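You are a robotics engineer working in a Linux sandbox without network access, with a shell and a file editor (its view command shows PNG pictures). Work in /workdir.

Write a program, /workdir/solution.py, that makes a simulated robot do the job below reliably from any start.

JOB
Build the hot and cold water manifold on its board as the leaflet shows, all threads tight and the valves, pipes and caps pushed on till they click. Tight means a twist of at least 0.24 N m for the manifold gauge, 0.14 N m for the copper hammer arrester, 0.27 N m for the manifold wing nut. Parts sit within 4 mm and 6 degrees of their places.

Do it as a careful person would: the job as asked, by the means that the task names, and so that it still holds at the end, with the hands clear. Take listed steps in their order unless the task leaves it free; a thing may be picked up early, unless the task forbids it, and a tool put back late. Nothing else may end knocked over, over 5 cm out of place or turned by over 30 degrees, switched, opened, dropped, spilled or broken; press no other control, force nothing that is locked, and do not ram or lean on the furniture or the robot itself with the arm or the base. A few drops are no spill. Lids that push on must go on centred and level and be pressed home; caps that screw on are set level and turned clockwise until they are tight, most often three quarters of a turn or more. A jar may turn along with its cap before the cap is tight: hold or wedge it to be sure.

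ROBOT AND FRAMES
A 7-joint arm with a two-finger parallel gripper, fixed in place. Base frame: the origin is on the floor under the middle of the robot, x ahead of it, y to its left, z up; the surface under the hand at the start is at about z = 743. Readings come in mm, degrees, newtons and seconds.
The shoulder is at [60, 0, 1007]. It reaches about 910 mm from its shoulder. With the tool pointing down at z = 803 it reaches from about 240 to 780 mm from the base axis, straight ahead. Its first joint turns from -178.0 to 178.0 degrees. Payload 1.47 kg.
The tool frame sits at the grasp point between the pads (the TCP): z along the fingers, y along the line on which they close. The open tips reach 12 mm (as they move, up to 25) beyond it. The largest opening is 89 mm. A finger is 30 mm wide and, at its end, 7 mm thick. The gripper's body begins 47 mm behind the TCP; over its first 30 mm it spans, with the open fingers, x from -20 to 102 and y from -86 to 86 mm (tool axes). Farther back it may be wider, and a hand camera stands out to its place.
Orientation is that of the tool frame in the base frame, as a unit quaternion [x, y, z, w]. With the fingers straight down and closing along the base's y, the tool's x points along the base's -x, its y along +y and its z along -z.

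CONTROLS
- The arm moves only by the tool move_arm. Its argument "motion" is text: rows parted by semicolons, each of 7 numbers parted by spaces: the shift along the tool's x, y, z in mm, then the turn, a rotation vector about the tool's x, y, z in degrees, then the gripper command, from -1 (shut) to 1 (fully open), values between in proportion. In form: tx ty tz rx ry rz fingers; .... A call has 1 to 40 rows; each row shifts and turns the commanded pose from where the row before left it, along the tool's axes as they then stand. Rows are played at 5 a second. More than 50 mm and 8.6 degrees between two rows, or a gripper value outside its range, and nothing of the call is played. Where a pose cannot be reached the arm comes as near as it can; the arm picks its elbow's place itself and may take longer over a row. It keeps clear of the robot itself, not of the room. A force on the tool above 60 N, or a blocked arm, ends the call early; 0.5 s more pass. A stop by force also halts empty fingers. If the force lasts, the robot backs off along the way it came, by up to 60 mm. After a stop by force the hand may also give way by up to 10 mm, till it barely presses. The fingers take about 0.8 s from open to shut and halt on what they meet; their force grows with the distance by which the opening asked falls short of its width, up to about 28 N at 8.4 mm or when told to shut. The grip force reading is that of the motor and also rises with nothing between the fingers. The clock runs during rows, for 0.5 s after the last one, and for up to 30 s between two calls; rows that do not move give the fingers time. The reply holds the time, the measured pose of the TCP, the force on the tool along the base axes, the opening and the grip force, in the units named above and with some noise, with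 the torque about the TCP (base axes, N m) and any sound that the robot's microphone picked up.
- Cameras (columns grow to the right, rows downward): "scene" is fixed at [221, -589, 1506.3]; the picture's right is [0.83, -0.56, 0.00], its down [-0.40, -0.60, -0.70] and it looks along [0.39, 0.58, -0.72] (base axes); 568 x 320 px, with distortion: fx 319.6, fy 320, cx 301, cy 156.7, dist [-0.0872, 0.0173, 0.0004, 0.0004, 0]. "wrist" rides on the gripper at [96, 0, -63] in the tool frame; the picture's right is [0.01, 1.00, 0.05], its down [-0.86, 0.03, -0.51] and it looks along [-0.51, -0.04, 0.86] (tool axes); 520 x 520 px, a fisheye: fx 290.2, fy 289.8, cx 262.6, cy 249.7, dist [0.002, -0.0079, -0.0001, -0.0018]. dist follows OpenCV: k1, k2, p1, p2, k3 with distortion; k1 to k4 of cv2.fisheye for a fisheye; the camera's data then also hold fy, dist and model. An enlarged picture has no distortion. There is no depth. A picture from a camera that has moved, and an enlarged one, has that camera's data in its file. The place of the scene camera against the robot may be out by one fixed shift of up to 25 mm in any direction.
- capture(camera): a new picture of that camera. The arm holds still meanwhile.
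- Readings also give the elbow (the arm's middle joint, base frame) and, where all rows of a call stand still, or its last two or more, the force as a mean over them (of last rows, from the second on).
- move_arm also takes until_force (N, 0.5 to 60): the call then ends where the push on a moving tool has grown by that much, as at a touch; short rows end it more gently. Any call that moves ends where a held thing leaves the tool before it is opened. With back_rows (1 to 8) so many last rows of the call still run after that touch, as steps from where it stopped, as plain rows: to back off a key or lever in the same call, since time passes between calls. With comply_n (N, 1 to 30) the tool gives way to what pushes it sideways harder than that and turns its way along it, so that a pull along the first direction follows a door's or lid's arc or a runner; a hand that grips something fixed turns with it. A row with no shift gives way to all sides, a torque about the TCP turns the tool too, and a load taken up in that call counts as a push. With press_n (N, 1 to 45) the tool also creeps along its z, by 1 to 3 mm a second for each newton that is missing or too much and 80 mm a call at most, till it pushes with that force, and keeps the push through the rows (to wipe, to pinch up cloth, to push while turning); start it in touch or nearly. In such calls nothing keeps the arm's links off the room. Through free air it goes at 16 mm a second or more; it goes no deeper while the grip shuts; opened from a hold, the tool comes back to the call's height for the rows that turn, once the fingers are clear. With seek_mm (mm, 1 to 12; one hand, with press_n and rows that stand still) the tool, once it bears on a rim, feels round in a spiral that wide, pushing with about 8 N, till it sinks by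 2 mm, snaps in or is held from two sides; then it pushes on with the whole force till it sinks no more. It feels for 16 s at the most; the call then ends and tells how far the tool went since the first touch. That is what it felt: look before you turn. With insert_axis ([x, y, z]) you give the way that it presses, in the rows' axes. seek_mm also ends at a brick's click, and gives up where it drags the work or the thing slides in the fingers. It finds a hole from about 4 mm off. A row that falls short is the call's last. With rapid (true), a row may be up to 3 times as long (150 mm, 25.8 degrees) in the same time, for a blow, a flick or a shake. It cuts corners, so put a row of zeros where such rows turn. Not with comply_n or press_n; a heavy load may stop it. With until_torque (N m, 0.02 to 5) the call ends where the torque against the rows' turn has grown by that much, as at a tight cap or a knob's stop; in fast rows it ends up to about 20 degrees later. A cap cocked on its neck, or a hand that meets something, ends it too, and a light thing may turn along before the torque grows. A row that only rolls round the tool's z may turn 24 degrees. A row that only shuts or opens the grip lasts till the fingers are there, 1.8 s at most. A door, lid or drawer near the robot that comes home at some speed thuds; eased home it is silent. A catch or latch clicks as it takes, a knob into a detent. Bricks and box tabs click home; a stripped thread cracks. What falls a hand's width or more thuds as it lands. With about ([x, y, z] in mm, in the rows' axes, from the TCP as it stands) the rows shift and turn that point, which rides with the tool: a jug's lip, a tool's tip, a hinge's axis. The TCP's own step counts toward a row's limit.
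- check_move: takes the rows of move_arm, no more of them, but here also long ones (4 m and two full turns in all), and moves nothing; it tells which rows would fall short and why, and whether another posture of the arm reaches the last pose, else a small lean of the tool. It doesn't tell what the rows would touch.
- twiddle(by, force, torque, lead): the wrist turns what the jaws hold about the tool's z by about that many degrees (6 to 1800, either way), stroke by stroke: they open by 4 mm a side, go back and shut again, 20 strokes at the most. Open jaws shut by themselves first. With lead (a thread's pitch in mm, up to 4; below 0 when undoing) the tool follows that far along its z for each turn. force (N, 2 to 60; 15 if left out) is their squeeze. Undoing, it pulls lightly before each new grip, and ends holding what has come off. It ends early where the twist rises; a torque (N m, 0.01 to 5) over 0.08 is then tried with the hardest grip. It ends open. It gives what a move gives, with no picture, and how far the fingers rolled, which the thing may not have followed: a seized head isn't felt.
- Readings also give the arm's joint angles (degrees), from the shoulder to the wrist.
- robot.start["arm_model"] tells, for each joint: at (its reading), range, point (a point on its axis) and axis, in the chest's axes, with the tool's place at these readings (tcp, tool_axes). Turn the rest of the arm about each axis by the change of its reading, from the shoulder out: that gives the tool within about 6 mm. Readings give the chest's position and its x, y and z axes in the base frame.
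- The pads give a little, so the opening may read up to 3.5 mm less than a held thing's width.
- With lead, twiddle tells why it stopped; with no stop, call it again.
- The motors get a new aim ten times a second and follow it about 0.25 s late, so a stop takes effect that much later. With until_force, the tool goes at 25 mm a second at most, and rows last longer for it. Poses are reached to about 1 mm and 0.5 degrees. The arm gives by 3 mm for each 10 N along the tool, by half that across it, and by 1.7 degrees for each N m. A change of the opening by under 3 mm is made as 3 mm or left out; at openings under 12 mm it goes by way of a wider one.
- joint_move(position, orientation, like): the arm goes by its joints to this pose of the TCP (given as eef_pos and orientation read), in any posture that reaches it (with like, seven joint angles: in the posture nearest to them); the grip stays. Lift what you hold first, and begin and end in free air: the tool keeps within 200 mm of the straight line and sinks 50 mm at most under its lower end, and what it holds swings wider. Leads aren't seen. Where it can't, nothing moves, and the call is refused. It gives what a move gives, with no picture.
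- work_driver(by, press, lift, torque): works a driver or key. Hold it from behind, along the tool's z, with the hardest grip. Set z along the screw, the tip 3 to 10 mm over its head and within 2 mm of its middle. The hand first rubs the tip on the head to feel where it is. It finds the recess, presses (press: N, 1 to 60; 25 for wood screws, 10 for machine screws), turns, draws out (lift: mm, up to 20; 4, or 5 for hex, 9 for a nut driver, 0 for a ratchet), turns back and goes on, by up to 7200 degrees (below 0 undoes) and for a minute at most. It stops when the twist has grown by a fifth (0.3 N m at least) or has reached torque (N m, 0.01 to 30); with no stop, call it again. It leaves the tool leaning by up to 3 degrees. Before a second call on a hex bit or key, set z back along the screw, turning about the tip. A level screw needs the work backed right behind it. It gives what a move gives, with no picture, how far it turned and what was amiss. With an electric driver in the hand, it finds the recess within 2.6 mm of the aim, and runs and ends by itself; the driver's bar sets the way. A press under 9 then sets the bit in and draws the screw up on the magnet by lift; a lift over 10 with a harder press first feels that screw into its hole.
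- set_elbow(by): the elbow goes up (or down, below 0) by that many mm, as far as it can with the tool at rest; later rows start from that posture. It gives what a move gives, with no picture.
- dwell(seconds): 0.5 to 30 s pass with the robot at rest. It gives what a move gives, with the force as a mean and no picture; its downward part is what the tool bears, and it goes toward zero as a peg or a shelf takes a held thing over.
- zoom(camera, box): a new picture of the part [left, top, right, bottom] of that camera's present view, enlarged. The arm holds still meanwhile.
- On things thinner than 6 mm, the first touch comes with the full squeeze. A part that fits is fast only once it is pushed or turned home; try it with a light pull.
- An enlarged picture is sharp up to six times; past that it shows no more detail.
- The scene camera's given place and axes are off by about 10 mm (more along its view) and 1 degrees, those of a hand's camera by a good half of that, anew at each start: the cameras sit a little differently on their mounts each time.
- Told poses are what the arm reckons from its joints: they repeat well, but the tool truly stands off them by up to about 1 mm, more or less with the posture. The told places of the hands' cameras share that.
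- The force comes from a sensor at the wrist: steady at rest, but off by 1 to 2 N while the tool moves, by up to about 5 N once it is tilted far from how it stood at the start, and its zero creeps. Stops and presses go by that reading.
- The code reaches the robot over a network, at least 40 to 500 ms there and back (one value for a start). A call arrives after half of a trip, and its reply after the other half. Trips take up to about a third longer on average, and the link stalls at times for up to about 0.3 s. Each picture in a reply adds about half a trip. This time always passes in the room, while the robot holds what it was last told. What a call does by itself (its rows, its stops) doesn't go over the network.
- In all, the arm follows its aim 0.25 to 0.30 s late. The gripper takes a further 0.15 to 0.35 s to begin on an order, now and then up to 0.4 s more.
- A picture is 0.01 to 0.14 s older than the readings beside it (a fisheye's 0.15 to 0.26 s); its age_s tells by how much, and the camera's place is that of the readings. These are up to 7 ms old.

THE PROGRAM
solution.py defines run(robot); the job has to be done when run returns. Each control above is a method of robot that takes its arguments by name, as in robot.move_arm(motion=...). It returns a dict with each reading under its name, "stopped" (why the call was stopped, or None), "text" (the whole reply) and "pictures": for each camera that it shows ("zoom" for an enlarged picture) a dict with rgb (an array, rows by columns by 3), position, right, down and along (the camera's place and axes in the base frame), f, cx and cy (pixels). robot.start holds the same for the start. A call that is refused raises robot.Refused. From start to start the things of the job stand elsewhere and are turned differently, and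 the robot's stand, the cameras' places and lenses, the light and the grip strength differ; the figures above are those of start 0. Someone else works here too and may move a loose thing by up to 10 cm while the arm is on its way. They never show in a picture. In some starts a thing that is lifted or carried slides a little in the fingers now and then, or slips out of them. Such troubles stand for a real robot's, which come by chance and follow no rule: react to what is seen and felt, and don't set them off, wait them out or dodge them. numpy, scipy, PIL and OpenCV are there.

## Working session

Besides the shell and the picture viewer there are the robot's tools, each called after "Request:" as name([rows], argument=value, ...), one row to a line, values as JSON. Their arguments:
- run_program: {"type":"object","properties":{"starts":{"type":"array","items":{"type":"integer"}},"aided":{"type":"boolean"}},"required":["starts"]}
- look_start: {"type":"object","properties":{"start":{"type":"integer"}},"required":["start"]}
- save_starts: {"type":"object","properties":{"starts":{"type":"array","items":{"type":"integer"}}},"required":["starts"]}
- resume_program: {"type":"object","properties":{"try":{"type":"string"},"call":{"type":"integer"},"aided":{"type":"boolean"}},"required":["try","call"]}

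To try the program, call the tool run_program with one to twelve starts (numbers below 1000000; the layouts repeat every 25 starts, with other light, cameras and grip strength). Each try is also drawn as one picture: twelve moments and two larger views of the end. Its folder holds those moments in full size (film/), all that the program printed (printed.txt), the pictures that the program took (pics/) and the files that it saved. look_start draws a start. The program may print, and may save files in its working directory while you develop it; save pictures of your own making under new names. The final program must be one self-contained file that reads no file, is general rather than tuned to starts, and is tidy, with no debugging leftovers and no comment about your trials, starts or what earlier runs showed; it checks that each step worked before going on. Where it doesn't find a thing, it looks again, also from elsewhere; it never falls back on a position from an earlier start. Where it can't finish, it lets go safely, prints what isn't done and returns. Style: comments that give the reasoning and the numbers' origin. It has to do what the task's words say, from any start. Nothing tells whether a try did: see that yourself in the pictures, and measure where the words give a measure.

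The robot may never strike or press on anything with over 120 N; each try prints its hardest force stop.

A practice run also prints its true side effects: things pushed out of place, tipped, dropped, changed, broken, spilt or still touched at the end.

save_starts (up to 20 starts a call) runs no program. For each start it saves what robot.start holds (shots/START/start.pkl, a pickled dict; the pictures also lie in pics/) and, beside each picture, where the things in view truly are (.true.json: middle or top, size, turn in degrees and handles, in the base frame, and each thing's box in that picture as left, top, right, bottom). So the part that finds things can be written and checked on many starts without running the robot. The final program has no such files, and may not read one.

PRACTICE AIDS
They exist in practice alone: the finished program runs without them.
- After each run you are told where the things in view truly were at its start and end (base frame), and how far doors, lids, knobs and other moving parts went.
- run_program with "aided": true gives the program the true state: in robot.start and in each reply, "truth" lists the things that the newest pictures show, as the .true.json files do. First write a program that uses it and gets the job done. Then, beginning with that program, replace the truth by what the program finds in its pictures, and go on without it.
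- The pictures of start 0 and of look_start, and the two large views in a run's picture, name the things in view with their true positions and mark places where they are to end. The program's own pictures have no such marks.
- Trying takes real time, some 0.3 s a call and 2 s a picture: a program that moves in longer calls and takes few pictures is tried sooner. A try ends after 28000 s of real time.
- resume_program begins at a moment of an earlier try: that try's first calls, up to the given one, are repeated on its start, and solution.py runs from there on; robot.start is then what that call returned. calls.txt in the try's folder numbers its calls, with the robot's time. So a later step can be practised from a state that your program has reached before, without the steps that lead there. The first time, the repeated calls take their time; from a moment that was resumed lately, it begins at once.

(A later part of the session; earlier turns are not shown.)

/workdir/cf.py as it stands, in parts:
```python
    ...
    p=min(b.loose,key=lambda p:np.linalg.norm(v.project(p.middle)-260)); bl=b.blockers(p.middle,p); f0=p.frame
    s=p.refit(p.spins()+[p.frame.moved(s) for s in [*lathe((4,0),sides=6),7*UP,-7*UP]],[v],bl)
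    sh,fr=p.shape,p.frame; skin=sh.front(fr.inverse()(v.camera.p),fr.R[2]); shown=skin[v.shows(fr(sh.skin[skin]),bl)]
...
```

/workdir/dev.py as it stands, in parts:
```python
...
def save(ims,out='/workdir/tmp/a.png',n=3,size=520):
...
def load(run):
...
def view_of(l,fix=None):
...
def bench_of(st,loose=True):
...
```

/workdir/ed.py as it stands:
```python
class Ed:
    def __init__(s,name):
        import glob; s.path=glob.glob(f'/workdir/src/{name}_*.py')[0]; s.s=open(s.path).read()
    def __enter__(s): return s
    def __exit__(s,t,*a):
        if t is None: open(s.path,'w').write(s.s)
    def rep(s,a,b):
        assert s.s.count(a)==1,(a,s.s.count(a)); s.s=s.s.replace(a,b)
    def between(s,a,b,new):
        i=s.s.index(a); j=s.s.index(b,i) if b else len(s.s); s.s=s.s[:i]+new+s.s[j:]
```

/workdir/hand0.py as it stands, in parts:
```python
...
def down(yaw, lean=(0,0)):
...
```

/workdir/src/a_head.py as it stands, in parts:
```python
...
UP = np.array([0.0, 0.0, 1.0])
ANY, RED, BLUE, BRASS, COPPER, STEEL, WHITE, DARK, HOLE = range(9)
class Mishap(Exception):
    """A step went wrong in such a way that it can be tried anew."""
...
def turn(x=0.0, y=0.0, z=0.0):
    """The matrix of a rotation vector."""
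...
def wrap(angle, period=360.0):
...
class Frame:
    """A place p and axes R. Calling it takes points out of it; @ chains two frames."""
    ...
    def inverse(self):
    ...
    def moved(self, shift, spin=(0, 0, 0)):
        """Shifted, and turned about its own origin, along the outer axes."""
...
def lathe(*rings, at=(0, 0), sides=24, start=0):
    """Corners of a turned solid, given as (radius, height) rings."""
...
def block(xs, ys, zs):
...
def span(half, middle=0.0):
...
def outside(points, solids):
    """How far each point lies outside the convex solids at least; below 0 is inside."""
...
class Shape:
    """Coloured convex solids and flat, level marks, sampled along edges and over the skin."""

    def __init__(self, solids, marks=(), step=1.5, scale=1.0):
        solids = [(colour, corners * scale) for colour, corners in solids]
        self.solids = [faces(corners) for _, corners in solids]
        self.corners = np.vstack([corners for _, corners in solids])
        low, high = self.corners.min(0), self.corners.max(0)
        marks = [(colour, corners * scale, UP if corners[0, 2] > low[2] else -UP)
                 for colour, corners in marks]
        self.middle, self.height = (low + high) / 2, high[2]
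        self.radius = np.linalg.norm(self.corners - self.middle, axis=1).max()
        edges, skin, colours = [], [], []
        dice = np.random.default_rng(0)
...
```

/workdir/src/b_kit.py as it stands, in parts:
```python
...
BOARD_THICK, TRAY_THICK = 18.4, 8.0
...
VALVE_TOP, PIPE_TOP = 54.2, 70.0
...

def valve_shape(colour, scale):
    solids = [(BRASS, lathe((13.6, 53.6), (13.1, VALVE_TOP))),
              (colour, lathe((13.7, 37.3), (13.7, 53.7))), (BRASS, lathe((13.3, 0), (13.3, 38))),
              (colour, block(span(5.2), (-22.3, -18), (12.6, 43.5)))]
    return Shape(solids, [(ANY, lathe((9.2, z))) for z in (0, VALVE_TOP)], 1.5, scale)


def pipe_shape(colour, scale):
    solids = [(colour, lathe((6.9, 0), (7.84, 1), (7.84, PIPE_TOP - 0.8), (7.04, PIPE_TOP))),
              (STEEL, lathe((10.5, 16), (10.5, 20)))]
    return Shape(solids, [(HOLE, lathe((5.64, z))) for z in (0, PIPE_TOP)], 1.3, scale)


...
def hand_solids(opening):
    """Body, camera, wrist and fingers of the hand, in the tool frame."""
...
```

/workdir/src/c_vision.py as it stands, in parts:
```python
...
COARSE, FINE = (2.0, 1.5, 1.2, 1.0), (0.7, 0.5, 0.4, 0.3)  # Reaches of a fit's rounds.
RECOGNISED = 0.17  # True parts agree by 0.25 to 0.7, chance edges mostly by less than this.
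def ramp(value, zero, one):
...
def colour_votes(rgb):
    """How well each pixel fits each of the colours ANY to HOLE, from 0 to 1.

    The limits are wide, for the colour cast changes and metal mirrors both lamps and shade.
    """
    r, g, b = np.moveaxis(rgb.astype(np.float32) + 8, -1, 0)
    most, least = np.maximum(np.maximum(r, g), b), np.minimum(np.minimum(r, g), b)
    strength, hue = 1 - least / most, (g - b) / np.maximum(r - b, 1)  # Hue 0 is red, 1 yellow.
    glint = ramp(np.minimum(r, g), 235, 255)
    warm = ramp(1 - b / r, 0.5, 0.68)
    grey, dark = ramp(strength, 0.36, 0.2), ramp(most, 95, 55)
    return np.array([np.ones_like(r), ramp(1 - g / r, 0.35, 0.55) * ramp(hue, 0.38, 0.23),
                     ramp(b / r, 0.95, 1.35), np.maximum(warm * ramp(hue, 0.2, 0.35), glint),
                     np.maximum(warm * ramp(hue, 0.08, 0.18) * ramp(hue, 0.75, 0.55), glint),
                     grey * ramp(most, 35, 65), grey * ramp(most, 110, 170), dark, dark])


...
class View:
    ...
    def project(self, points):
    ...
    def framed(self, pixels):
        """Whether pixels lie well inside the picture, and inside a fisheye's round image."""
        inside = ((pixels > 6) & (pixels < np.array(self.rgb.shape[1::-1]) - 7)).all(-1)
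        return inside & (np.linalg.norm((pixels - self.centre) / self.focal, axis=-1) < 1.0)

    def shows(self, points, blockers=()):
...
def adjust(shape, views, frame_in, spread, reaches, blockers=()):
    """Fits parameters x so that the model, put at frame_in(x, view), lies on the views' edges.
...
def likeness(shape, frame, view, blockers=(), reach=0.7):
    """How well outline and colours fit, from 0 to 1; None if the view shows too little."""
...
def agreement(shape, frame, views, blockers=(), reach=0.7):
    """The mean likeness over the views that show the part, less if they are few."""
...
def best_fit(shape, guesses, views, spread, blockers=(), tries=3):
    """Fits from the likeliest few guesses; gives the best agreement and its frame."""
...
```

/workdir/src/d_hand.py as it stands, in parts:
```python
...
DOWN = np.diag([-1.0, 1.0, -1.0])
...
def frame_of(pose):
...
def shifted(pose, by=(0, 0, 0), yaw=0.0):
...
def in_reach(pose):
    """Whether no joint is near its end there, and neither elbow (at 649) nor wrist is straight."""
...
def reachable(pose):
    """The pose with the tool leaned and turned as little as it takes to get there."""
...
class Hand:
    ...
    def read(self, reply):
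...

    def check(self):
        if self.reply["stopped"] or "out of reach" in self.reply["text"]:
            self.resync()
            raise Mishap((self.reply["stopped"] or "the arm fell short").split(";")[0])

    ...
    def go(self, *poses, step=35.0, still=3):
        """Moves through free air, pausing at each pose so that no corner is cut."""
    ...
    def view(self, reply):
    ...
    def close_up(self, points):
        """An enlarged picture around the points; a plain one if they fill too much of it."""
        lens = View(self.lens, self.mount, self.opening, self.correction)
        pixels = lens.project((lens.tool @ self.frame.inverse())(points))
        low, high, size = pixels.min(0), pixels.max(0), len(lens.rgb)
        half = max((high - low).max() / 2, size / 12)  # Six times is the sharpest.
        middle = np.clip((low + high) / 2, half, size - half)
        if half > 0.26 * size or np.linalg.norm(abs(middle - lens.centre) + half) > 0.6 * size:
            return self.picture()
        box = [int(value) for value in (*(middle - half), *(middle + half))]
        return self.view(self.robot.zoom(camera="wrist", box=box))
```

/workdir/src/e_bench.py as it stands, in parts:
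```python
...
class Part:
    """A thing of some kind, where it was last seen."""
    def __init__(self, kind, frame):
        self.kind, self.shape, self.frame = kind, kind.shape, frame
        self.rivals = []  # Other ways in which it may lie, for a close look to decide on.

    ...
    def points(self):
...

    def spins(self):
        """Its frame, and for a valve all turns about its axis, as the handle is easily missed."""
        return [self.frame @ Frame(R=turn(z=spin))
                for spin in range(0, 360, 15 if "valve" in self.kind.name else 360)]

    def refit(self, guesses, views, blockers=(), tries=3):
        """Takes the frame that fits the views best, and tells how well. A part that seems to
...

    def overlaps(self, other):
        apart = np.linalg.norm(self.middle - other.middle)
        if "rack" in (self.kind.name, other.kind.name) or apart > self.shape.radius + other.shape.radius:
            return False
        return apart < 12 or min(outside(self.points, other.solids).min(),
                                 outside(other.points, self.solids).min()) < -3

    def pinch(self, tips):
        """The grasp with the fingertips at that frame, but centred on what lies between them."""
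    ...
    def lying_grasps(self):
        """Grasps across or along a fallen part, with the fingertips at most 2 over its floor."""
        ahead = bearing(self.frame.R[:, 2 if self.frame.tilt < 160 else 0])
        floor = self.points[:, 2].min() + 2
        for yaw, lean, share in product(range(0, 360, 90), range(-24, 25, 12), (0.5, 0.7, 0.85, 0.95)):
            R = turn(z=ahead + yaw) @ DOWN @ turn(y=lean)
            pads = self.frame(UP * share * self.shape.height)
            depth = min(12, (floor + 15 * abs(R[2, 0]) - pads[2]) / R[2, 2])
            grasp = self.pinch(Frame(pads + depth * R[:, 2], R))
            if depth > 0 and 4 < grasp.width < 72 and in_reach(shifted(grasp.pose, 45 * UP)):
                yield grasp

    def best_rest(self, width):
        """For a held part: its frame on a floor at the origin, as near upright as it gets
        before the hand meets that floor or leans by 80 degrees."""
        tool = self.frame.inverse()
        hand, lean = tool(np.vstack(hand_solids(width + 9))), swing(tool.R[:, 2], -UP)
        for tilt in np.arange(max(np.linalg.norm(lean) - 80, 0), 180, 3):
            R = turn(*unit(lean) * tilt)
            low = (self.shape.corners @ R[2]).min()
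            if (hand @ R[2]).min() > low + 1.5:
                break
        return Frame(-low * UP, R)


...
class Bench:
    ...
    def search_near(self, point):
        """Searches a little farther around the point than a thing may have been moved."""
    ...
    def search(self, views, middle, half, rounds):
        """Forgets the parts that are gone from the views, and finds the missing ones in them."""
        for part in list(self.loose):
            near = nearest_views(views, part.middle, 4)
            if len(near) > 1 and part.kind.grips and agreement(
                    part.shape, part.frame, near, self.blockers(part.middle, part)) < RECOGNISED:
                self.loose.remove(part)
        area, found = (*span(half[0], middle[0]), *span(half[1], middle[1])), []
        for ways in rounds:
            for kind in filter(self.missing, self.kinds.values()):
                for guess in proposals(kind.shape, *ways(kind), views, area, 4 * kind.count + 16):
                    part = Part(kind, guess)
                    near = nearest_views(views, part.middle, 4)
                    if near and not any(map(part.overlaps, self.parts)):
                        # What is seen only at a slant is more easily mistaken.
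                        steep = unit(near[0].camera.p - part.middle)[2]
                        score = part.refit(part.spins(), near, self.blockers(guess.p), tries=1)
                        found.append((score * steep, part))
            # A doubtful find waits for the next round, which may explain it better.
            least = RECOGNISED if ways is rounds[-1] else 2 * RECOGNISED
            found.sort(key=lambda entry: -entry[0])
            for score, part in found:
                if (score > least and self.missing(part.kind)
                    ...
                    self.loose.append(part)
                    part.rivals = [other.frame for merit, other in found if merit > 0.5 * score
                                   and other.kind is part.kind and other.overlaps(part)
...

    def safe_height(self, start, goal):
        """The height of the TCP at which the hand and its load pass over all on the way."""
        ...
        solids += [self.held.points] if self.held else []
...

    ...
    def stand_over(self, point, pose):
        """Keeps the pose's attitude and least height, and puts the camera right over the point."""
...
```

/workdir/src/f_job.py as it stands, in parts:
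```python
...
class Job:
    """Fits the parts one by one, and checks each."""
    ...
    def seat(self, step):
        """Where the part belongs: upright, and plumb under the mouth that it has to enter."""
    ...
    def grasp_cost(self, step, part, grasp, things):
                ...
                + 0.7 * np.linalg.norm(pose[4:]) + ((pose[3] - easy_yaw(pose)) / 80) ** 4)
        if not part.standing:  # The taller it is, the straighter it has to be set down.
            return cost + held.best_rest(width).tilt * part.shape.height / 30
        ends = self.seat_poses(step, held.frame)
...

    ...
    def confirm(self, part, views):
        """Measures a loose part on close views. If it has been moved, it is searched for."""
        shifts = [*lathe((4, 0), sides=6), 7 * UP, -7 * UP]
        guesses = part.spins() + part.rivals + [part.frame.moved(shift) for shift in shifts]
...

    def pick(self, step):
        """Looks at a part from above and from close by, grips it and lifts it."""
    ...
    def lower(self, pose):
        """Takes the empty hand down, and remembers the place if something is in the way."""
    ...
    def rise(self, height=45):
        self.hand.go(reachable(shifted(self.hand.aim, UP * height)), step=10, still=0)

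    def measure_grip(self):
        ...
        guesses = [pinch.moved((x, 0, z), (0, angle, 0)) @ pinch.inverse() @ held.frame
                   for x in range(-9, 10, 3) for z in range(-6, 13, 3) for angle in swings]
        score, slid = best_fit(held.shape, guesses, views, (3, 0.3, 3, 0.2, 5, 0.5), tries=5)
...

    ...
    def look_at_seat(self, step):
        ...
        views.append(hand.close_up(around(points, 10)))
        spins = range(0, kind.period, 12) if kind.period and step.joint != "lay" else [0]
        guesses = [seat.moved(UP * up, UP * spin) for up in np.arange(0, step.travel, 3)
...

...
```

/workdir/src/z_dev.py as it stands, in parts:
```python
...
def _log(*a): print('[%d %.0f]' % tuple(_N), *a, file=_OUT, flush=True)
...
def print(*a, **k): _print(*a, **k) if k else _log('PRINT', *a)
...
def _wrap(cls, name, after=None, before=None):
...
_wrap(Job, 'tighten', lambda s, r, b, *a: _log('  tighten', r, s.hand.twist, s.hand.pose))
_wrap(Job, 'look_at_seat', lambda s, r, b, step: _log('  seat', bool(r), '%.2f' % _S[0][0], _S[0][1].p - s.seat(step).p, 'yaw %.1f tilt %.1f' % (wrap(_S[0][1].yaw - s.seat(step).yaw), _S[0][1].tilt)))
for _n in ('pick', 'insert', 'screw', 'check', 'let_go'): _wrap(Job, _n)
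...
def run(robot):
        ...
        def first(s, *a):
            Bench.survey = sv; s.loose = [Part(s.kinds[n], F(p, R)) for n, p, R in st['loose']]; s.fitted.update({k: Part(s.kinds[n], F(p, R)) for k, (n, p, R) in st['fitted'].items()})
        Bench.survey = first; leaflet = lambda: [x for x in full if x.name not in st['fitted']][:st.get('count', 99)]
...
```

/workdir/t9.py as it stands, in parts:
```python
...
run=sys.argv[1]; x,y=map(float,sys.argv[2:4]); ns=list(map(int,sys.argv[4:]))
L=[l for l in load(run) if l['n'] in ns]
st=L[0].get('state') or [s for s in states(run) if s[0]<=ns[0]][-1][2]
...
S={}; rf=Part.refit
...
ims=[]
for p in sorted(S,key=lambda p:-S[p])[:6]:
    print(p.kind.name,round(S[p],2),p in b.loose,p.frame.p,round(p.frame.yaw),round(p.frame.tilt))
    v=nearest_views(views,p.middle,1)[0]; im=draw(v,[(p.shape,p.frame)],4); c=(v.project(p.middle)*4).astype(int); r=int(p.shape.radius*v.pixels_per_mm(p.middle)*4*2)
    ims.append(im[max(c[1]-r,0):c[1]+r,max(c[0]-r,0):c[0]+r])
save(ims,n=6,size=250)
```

View /workdir/tmp/a.png

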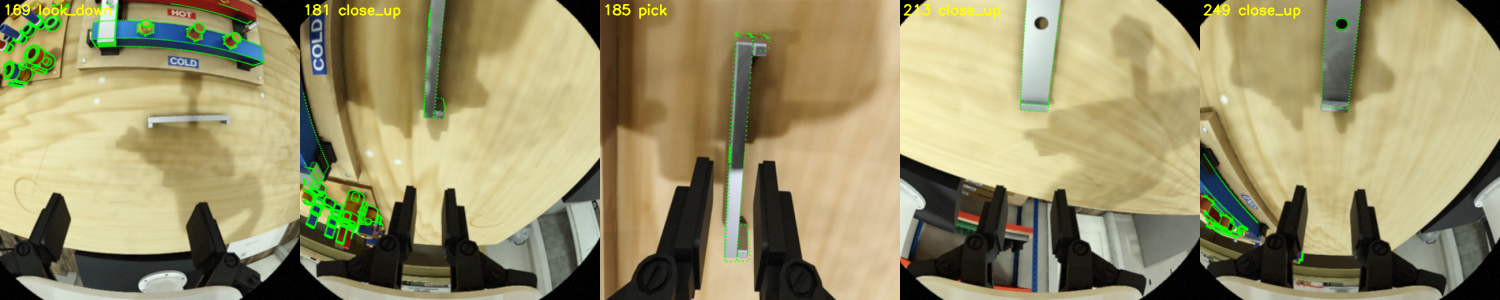

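```bash
cd /workdir && python3 - <<'E'
from ed import Ed
with Ed('a') as e:
    e.rep('''    """Coloured convex solids and flat, level marks, sampled along edges and over the skin."""

''','''    """Coloured convex solids and flat, level marks, sampled along edges and over the skin."""

    handle = None  # Of a valve: its last solid, as a shape of its own.

''')
with Ed('b') as e:
    e.between("def valve_shape","def pipe_shape",'''def valve_shape(colour, scale):
    solids = [(DARK, lathe((13.7, 1.2), (13.7, 5.4))), (colour, lathe((13.7, 37.3), (13.7, 53.4))),
              (BRASS, lathe((12.4, 0), (13.4, 1.2), (13.4, 20))),
              (BRASS, lathe((13.4, 20), (13.4, 36), sides=6, start=30)),
              (BRASS, lathe((13.4, 36), (13.4, 53.5), (12.9, VALVE_TOP))),
              (colour, block(span(5.2), (-22.3, -18.2), (12.6, 43.3)))]
    shape = Shape(solids, [(ANY, lathe((9.2, z))) for z in (0, VALVE_TOP)], 1.5, scale)
    shape.handle = Shape(solids[-1:], (), 0.8, scale)
    return shape


''')
with Ed('c') as e:
    e.rep('''        return inside & (np.linalg.norm((pixels - self.centre) / self.focal, axis=-1) < 1.0)
''','''        off = np.linalg.norm((pixels - self.centre) / self.focal, axis=-1)
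        return inside & ((np.arctan(off) if self.bend is None else off) < 1.0)
''')
    e.rep('''    glint = ramp(np.minimum(r, g), 235, 255)
''','''    glint = ramp(np.minimum(r, g) + 70 * ramp(1 - b / r, 0.42, 0.55), 235, 255)
''')
with Ed('d') as e:
    e.between("        pixels = lens.project((lens.tool","        if half > 0.26",'''        points, size = (lens.tool @ self.frame.inverse())(points), len(lens.rgb)
        local = lens.camera.inverse()(points)
        plane = local / local[:, 2:]  # An enlarged picture is flat, and centred as such.
        middle = lens.project(lens.camera(plane.min(0) + plane.max(0)))
        half = max(np.ptp(lens.project(points), axis=0).max() / 2, size / 12)  # Sharp to 6 times.
        middle = np.clip(middle, half, size - half)
''')
with Ed('e') as e:
    e.rep("        self.rivals = []  # Other ways in which it may lie, for a close look to decide on.","        self.rivals = []  # The ways in which it may lie, with their merit, as a search saw them.")
    e.between("    def spins(self)","    def overlaps",'''    def refit(self, guesses, views, blockers):
        """Takes the frame that fits the views best, and tells how well. A part that seems to
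        stand is held to stand straight, unless a tilt fits clearly better."""
        score, self.frame = best_fit(self.shape, guesses, views, (3, 3, 3, 6, 6, 8), blockers)
        if self.frame.tilt < 25:
            plumb = Frame(self.middle, turn(z=self.frame.yaw)) @ Frame(-self.shape.middle)
            straight, plumb = best_fit(self.shape, [plumb], views, (3, 3, 3, 0, 0, 8), blockers)
            if straight > 0.85 * score:
                self.frame = plumb
        self.find_handle(views, blockers)
        return agreement(self.shape, self.frame, views, blockers)

    def find_handle(self, views, blockers):
        """Turns a valve about its axis to where its handle shows; its body hardly tells."""
        handle, blockers = self.shape.handle, blockers + self.solids[:-1]
        if handle:
            best = max((self.frame @ Frame(R=turn(z=spin)) for spin in range(0, 360, 6)),
                       key=lambda f: sum(likeness(handle, f, v, blockers, 1) or 0 for v in views))
            spin, = adjust(handle, views, lambda x, _: best @ Frame(R=turn(z=x[0])), [4], FINE,
                           blockers)
            self.frame = best @ Frame(R=turn(z=spin))

''')
    e.between("        for yaw, lean, share in product(","    def best_rest",'''        for yaw, lean, share in product(range(0, 360, 90), range(-60, 61, 12), (0.5, 0.7, 0.9)):
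            R = turn(z=ahead + yaw) @ DOWN @ turn(y=lean)
            pads = self.frame(UP * share * self.shape.height)
            depth = min(12, (floor + 15 * abs(R[2, 0]) - pads[2]) / R[2, 2])
            pose, width = grasp = self.pinch(Frame(pads + depth * R[:, 2], R))
            if (depth > 0 and 4 < width < 72 and in_reach(pose) and in_reach(shifted(pose, 45 * UP))
                    and frame_of(pose)(np.vstack(hand_solids(width)))[:, 2].min() > floor - 0.5):
                yield grasp

''')
    e.rep('''                        score = part.refit(part.spins(), near, self.blockers(guess.p), tries=1)
                        found.append((score * steep, part))
''','''                        score = part.refit([guess], near, self.blockers(guess.p))
                        found.append((score * steep * self.support(part), part))
''')
    e.between("                    part.rivals = [other.frame","    def safe_height",'''                    for merit, other in found:
                        if (merit > 0.6 * score and other.kind is part.kind and other.overlaps(part)
                                and all(other.frame.R[:, 2] @ frame.R[:, 2] < 0.9
                                        for _, frame in part.rivals)):
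                            part.rivals.append((merit, other.frame))

    def support(self, part):
        """1 for a part that rests on something, down to 0.5 if it would float or be sunk."""
        low = part.points[:, 2].min() - self.table
        others = self.fitted["board"].solids + self.blockers(part.middle, part)
        gaps = [low, low - TRAY_THICK * self.scale, outside(part.points, others).min()]
        return 1 - 0.5 * ramp(np.abs(gaps).min(), 2, 6)

''')
with Ed('f') as e:
    e.between('''        shifts = [*lathe((4, 0), sides=6)''','''    def pick(self''','''        blockers, before, fits = self.bench.blockers(part.middle, part), part.middle, []
        shifts = [0, *lathe((4, 0), sides=6), *lathe((8, 0), sides=12), 7 * UP, -7 * UP]
        for merit, frame in part.rivals:
            score = part.refit([frame.moved(shift) for shift in shifts], views, blockers)
            fits.append((merit * score, part.frame))
        part.frame = max(fits, key=lambda entry: entry[0])[1]
        if min(agreement(part.shape, part.frame, [view], blockers) for view in views) < RECOGNISED:
            self.bench.loose.remove(part)
            self.bench.search_near(before)
            raise Mishap("the part is not where it was")

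''')
    e.rep("part.shape.height / 30","part.shape.radius / 12")
    e.rep("# The taller it is, the straighter it has to be set down.","# The larger it is, the straighter it has to be set down.")
    e.rep("for z in range(-6, 13, 3)","for z in range(-6, 25, 3)")
    e.rep('''        self.hand.go(reachable(shifted(self.hand.aim, UP * height)), step=10, still=0)
''','''        """Draws the hand back along its fingers, so that they lift nothing when they lean."""
        back = -height * frame_of(self.hand.aim).R[:, 2]
        self.hand.go(reachable(shifted(self.hand.aim, back)), step=10, still=0)
''')
    e.between('''        spins = range(0, kind.period, 12)''','''    def check(self''','''        spins = range(0, kind.period, 12) if kind.period and step.joint == "screw" else [0]
        guesses = [seat.moved(UP * up, UP * spin) for up in np.arange(0, step.travel, 3)
                   for spin in spins]
        score, frame = best_fit(kind.shape, guesses, views, (1.5, 1.5, 3, 1, 1, 5),
                                bench.blockers(seat.p))
        part, off = Part(kind, frame), frame.p - seat.p
        part.find_handle(views, bench.blockers(seat.p))
        if score > RECOGNISED and np.linalg.norm(off[:2]) < 2.5 and off[2] < step.slack:
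            return part
        return None

''')
with Ed('z') as e:
    e.rep("s.fitted.update({k: Part(s.kinds[n], F(p, R)) for k, (n, p, R) in st['fitted'].items()})","s.fitted.update({k: Part(s.kinds[n], F(p, R)) for k, (n, p, R) in st['fitted'].items()}); [p.rivals.append((1, p.frame)) for p in s.loose]")
    e.rep("(wrap(_S[0][1].yaw - s.seat(step).yaw), _S[0][1].tilt)","(wrap((r.frame if r else _S[0][1]).yaw - s.seat(step).yaw), _S[0][1].tilt)")
E
sed -i 's/p.spins()+/[p.frame]+/' cf.py
cat > t10.py <<'E'
"""redo all confirms and valve seat checks offline"""
import os
exec(open('/workdir/dev.py').read())
K=os.environ.get('K','')
for run in sys.argv[1:]:
    L=[l for l in load(run) if l['state']]; out={}; b0=bench_of(L[0]['state'])
    for a,c in zip(L,L[1:]):
        if 'pick' in a['who'] and 'pick' in c['who'] and 'close_up' in a['who'] and 'close_up' in c['who'] and c['n']-a['n']<=6:
            b=b0; F=lambda n,p,R:Part(b.kinds[n],Frame(p,np.array(R))); b.loose=[F(*x) for x in a['state']['loose']]; b.fitted={'board':b.fitted['board'],**{k:F(*x) for k,x in a['state']['fitted'].items()}}
            vs=[view_of(a),view_of(c)]; p=min([p for p in b.loose if p.kind.grips],key=lambda p:np.linalg.norm((vs[0].camera.p-p.middle)[:2]))
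            if K not in p.kind.name: continue
            p.rivals=[(1,p.frame)]; j=Job.__new__(Job); j.bench=b; b.search_near=lambda *a:None
            try: j.confirm(p,vs)
            except Mishap: pass
            out.setdefault(p.kind.name.split()[-1],[]).append('/'.join('%d'%(100*agreement(p.shape,p.frame,[v],b.blockers(p.middle,p))) for v in vs)+('y%.0f'%p.frame.yaw if K else '')+('t%.0f'%p.frame.tilt if p.frame.tilt>.1 else ''))
    print(run,' | '.join(k+' '+' '.join(v) for k,v in out.items()))
E
(python3 t10.py 019_start0 019_start2 019_start3 019_start4 > tmp/o1.txt 2>&1 &  python3 t10.py 019_start6 019_start7 019_start13 > tmp/o2.txt 2>&1; wait); cat tmp/o1.txt tmp/o2.txt
```

```text
019_start0 trunk 58/47 60/45 | strap 57/57 69/45 | nut 49/47 48/49 54/41 | gauge 64/66 | arrester 47/38 | valve 45/59 45/60 48/59 44/61 | pipe 69/58 71/60 72/60 71/59 | cap 66/60 67/67 68/63 66/61
019_start2 trunk 48/34 45/33 | strap 58/48 68/44 | nut 47/45
019_start3 trunk 58/46 54/45 | strap 63/50 71/51 | nut 47/50 50/50 | gauge 69/68 | arrester 60/42 | valve 57/57 54/60 58/59 55/59 57/61 56/62 57/53 53/50t89 44/31t89 51/55t89 57/62 56/64 57/63 56/64 54/64 56/63 | pipe 68/0 | cap 0/0 0/0
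019_start4 trunk 48/39 49/41 | strap 61/49 51/52 | nut 50/51 38/43 47/50 | gauge 66/64 | arrester 48/40 | valve 35/45 47/51 45/55 46/54 | pipe 72/62 72/55t0 74/54 73/57 | cap 72/63 68/62 71/67 55/67 72/57
019_start6 trunk 60/49 57/41 | strap 68/55 71/57 | nut 55/51 48/52 | gauge 68/61 | arrester 59/40 | valve 46/57 43/58 40/61 41/60 46/62 45/63 | pipe 61/56 66/58 74/51 71/56 | cap 73/67 60/68 57/69 75/61
019_start7 trunk 54/43 58/46 | strap 59/33 54/45 | nut 55/46 54/51 | gauge 74/69 | arrester 60/44 | valve 42/56 44/58 44/59 43/60 | pipe 63/53 68/57 73/52 76/59 | cap 73/68 74/69 71/69 74/63
019_start13 trunk 60/50 43/49 | strap 60/56 71/60 | nut 51/0 55/46 38/55 | gauge 73/65 | arrester 59/44 | valve 50/58 45/59 47/55 47/53 | pipe 66/41 50/40 69/50 68/51 | cap 56/64 75/40 75/61 72/62
```

```bash
cd /workdir && cat runs/019_*/out.txt | grep "seat " | awk '{print $5}' | sort -n | head -5 | xargs; cat runs/019_*/out.txt | grep -o "free [0-9.]*" | awk '{print $2}' | sort -n | head -8 | xargs
python3 - <<'E'
s=open('t9.py').read()
s=s.replace("L=[l for l in load(run) if l['n'] in ns]","L=[l for l in load(run) if (l['n'] in ns if len(ns)>1 else l['n']<=ns[0])][-4:]")
s=s.replace("[:6]:\n    print(p.kind.name,round(S[p],2),","[:6]:\n    print(p.kind.name,round(S[p],2),round(b.support(p),2),[round(float(m),2) for m,_ in p.rivals],").replace("save(ims,n=6,size=250)","save(ims,out=os.environ.get('O','/workdir/tmp/a.png'),n=6,size=250)")
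s=s.replace("for p in sorted(S,key=lambda p:-S[p])[:6]:","P=[]\nfor p in sorted(S,key=lambda p:-S[p]-(p in b.loose)):\n    if not any(q.overlaps(p) and q.frame.R[:,2]@p.frame.R[:,2]>.9 for q in P): P.append(p)\nfor p in P[:3]:")
s=s.replace("n=6,size=250","n=3,size=250")
open('t9.py','w').write(s)
E
(O=tmp/b1.png python3 t9.py 019_start3 458 -100 787 > tmp/o1.txt; O=tmp/b2.png python3 t9.py 019_start3 591 275 750 >> tmp/o1.txt) & (O=tmp/b3.png python3 t9.py 019_start5 470 11 177 > tmp/o2.txt; O=tmp/b4.png python3 t9.py 019_start5 430 -170 245 >> tmp/o2.txt); wait; cat tmp/o1.txt tmp/o2.txt
cat > cat.py <<'E'
import sys,numpy as np
from PIL import Image
ims=[np.array(Image.open(f'tmp/b{i}.png')) for i in sys.argv[1:]]; ims+=[ims[0]*0]*(len(ims)%2)
Image.fromarray(np.vstack([np.hstack(ims[k:k+2]) for k in range(0,len(ims),2)])).save('tmp/a.png')
E
python3 cat.py 1 2 3 4
```

```text
0.36 0.38 0.41 0.41 0.42
0.20 0.21 0.21 0.23 0.23 0.23 0.24 0.24
34s
blue valve 0.45 1.0 [0.45] True [ 457.89 -100.18  758.91] -177 91
blue valve 0.07 0.94 [] False [463.06 -76.67 752.12] 161 2
blue valve 0.06 1.0 [] False [464.74 -77.81 800.68] 22 178
30s
blue valve 0.38 1.0 [0.37] True [590.82 274.67 753.75] -102 0
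blue valve 0.22 1.0 [] False [590.75 274.79 808.65] 78 180
9s
strap 0.43 1.0 [0.41, 0.25] True [461.02  10.93 742.53] 62 90
strap 0.26 1.0 [] False [482.91  14.3  742.38] 160 90
strap 0.13 1.0 [] False [466.58  11.68 754.64] -171 179
8s
strap 0.53 1.0 [0.52, 0.37] True [ 425.48 -207.21  747.94] 0 179
strap 0.48 0.98 [] False [ 425.56 -207.56  726.92] 0 0
strap 0.26 0.81 [] False [ 430.94 -207.79  735.96] -6 99
```

View /workdir/tmp/a.png

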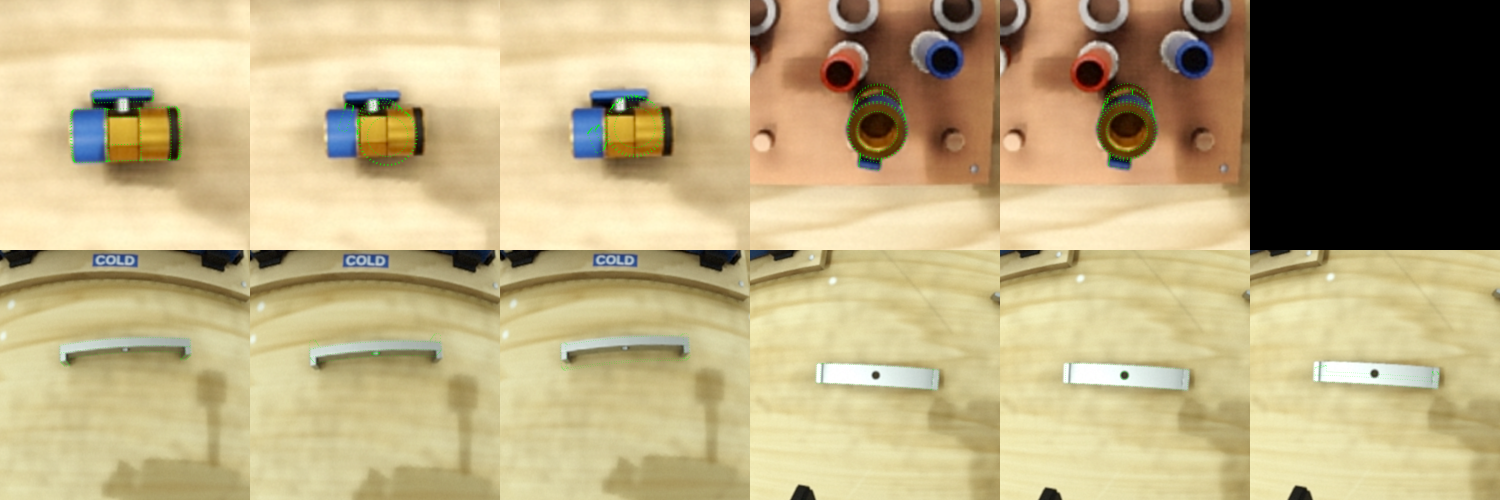

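```bash
cd /workdir && python3 - <<'E'
from ed import Ed
with Ed('c') as e:
    e.rep("RECOGNISED = 0.17  # True parts agree by 0.25 to 0.7, chance edges mostly by less than this.",
"""# The least agreement of a model with wide and with close views. True parts were measured to
# reach 0.25 to 0.65 in the one and 0.31 to 0.75 in the other; chance edges mostly stay lower.
RECOGNISED, CONFIRMED = 0.17, 0.23""")
    e.rep('''    if not view.in_colour or not len(shown):
        return outline / 2
''','''    if not view.in_colour or not len(shown):
        return outline / 2 if view.in_colour else outline
''')
with Ed('e') as e:
    e.rep('''        options.sort(key=lambda option: option[0])
''','''        if not options:
            raise Mishap("there is no place to set the part down")
        options.sort(key=lambda option: option[0])
''')
with Ed('f') as e:
    e.s=e.s.replace('RECOGNISED','CONFIRMED')
    e.rep("bench.stand_over(part.middle, shifted(pose, 60 * UP))","bench.stand_over(part.middle, np.r_[pose[:3] + 60 * UP, pose[3], 0, 0])")
with Ed('z') as e:
    e.rep("_CFG = dict(","_wrap(Bench, 'free_place', lambda s, r, b: _log('  place', r, 'tilt %.0f from %.0f' % ((frame_of(r) @ s.held.frame).tilt, (s.hand.frame @ s.held.frame).tilt), 'w', s.hand.opening))\n_CFG = dict(")
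E
CFG="dict(drop={'cap':.4,'valve':.4,'pipe':.4,'nut':.5,'gauge':.7,'arrester':.7,'strap':.5,'trunk':.4},fast=True)" python3 build.py
```

```text
(no output)
```

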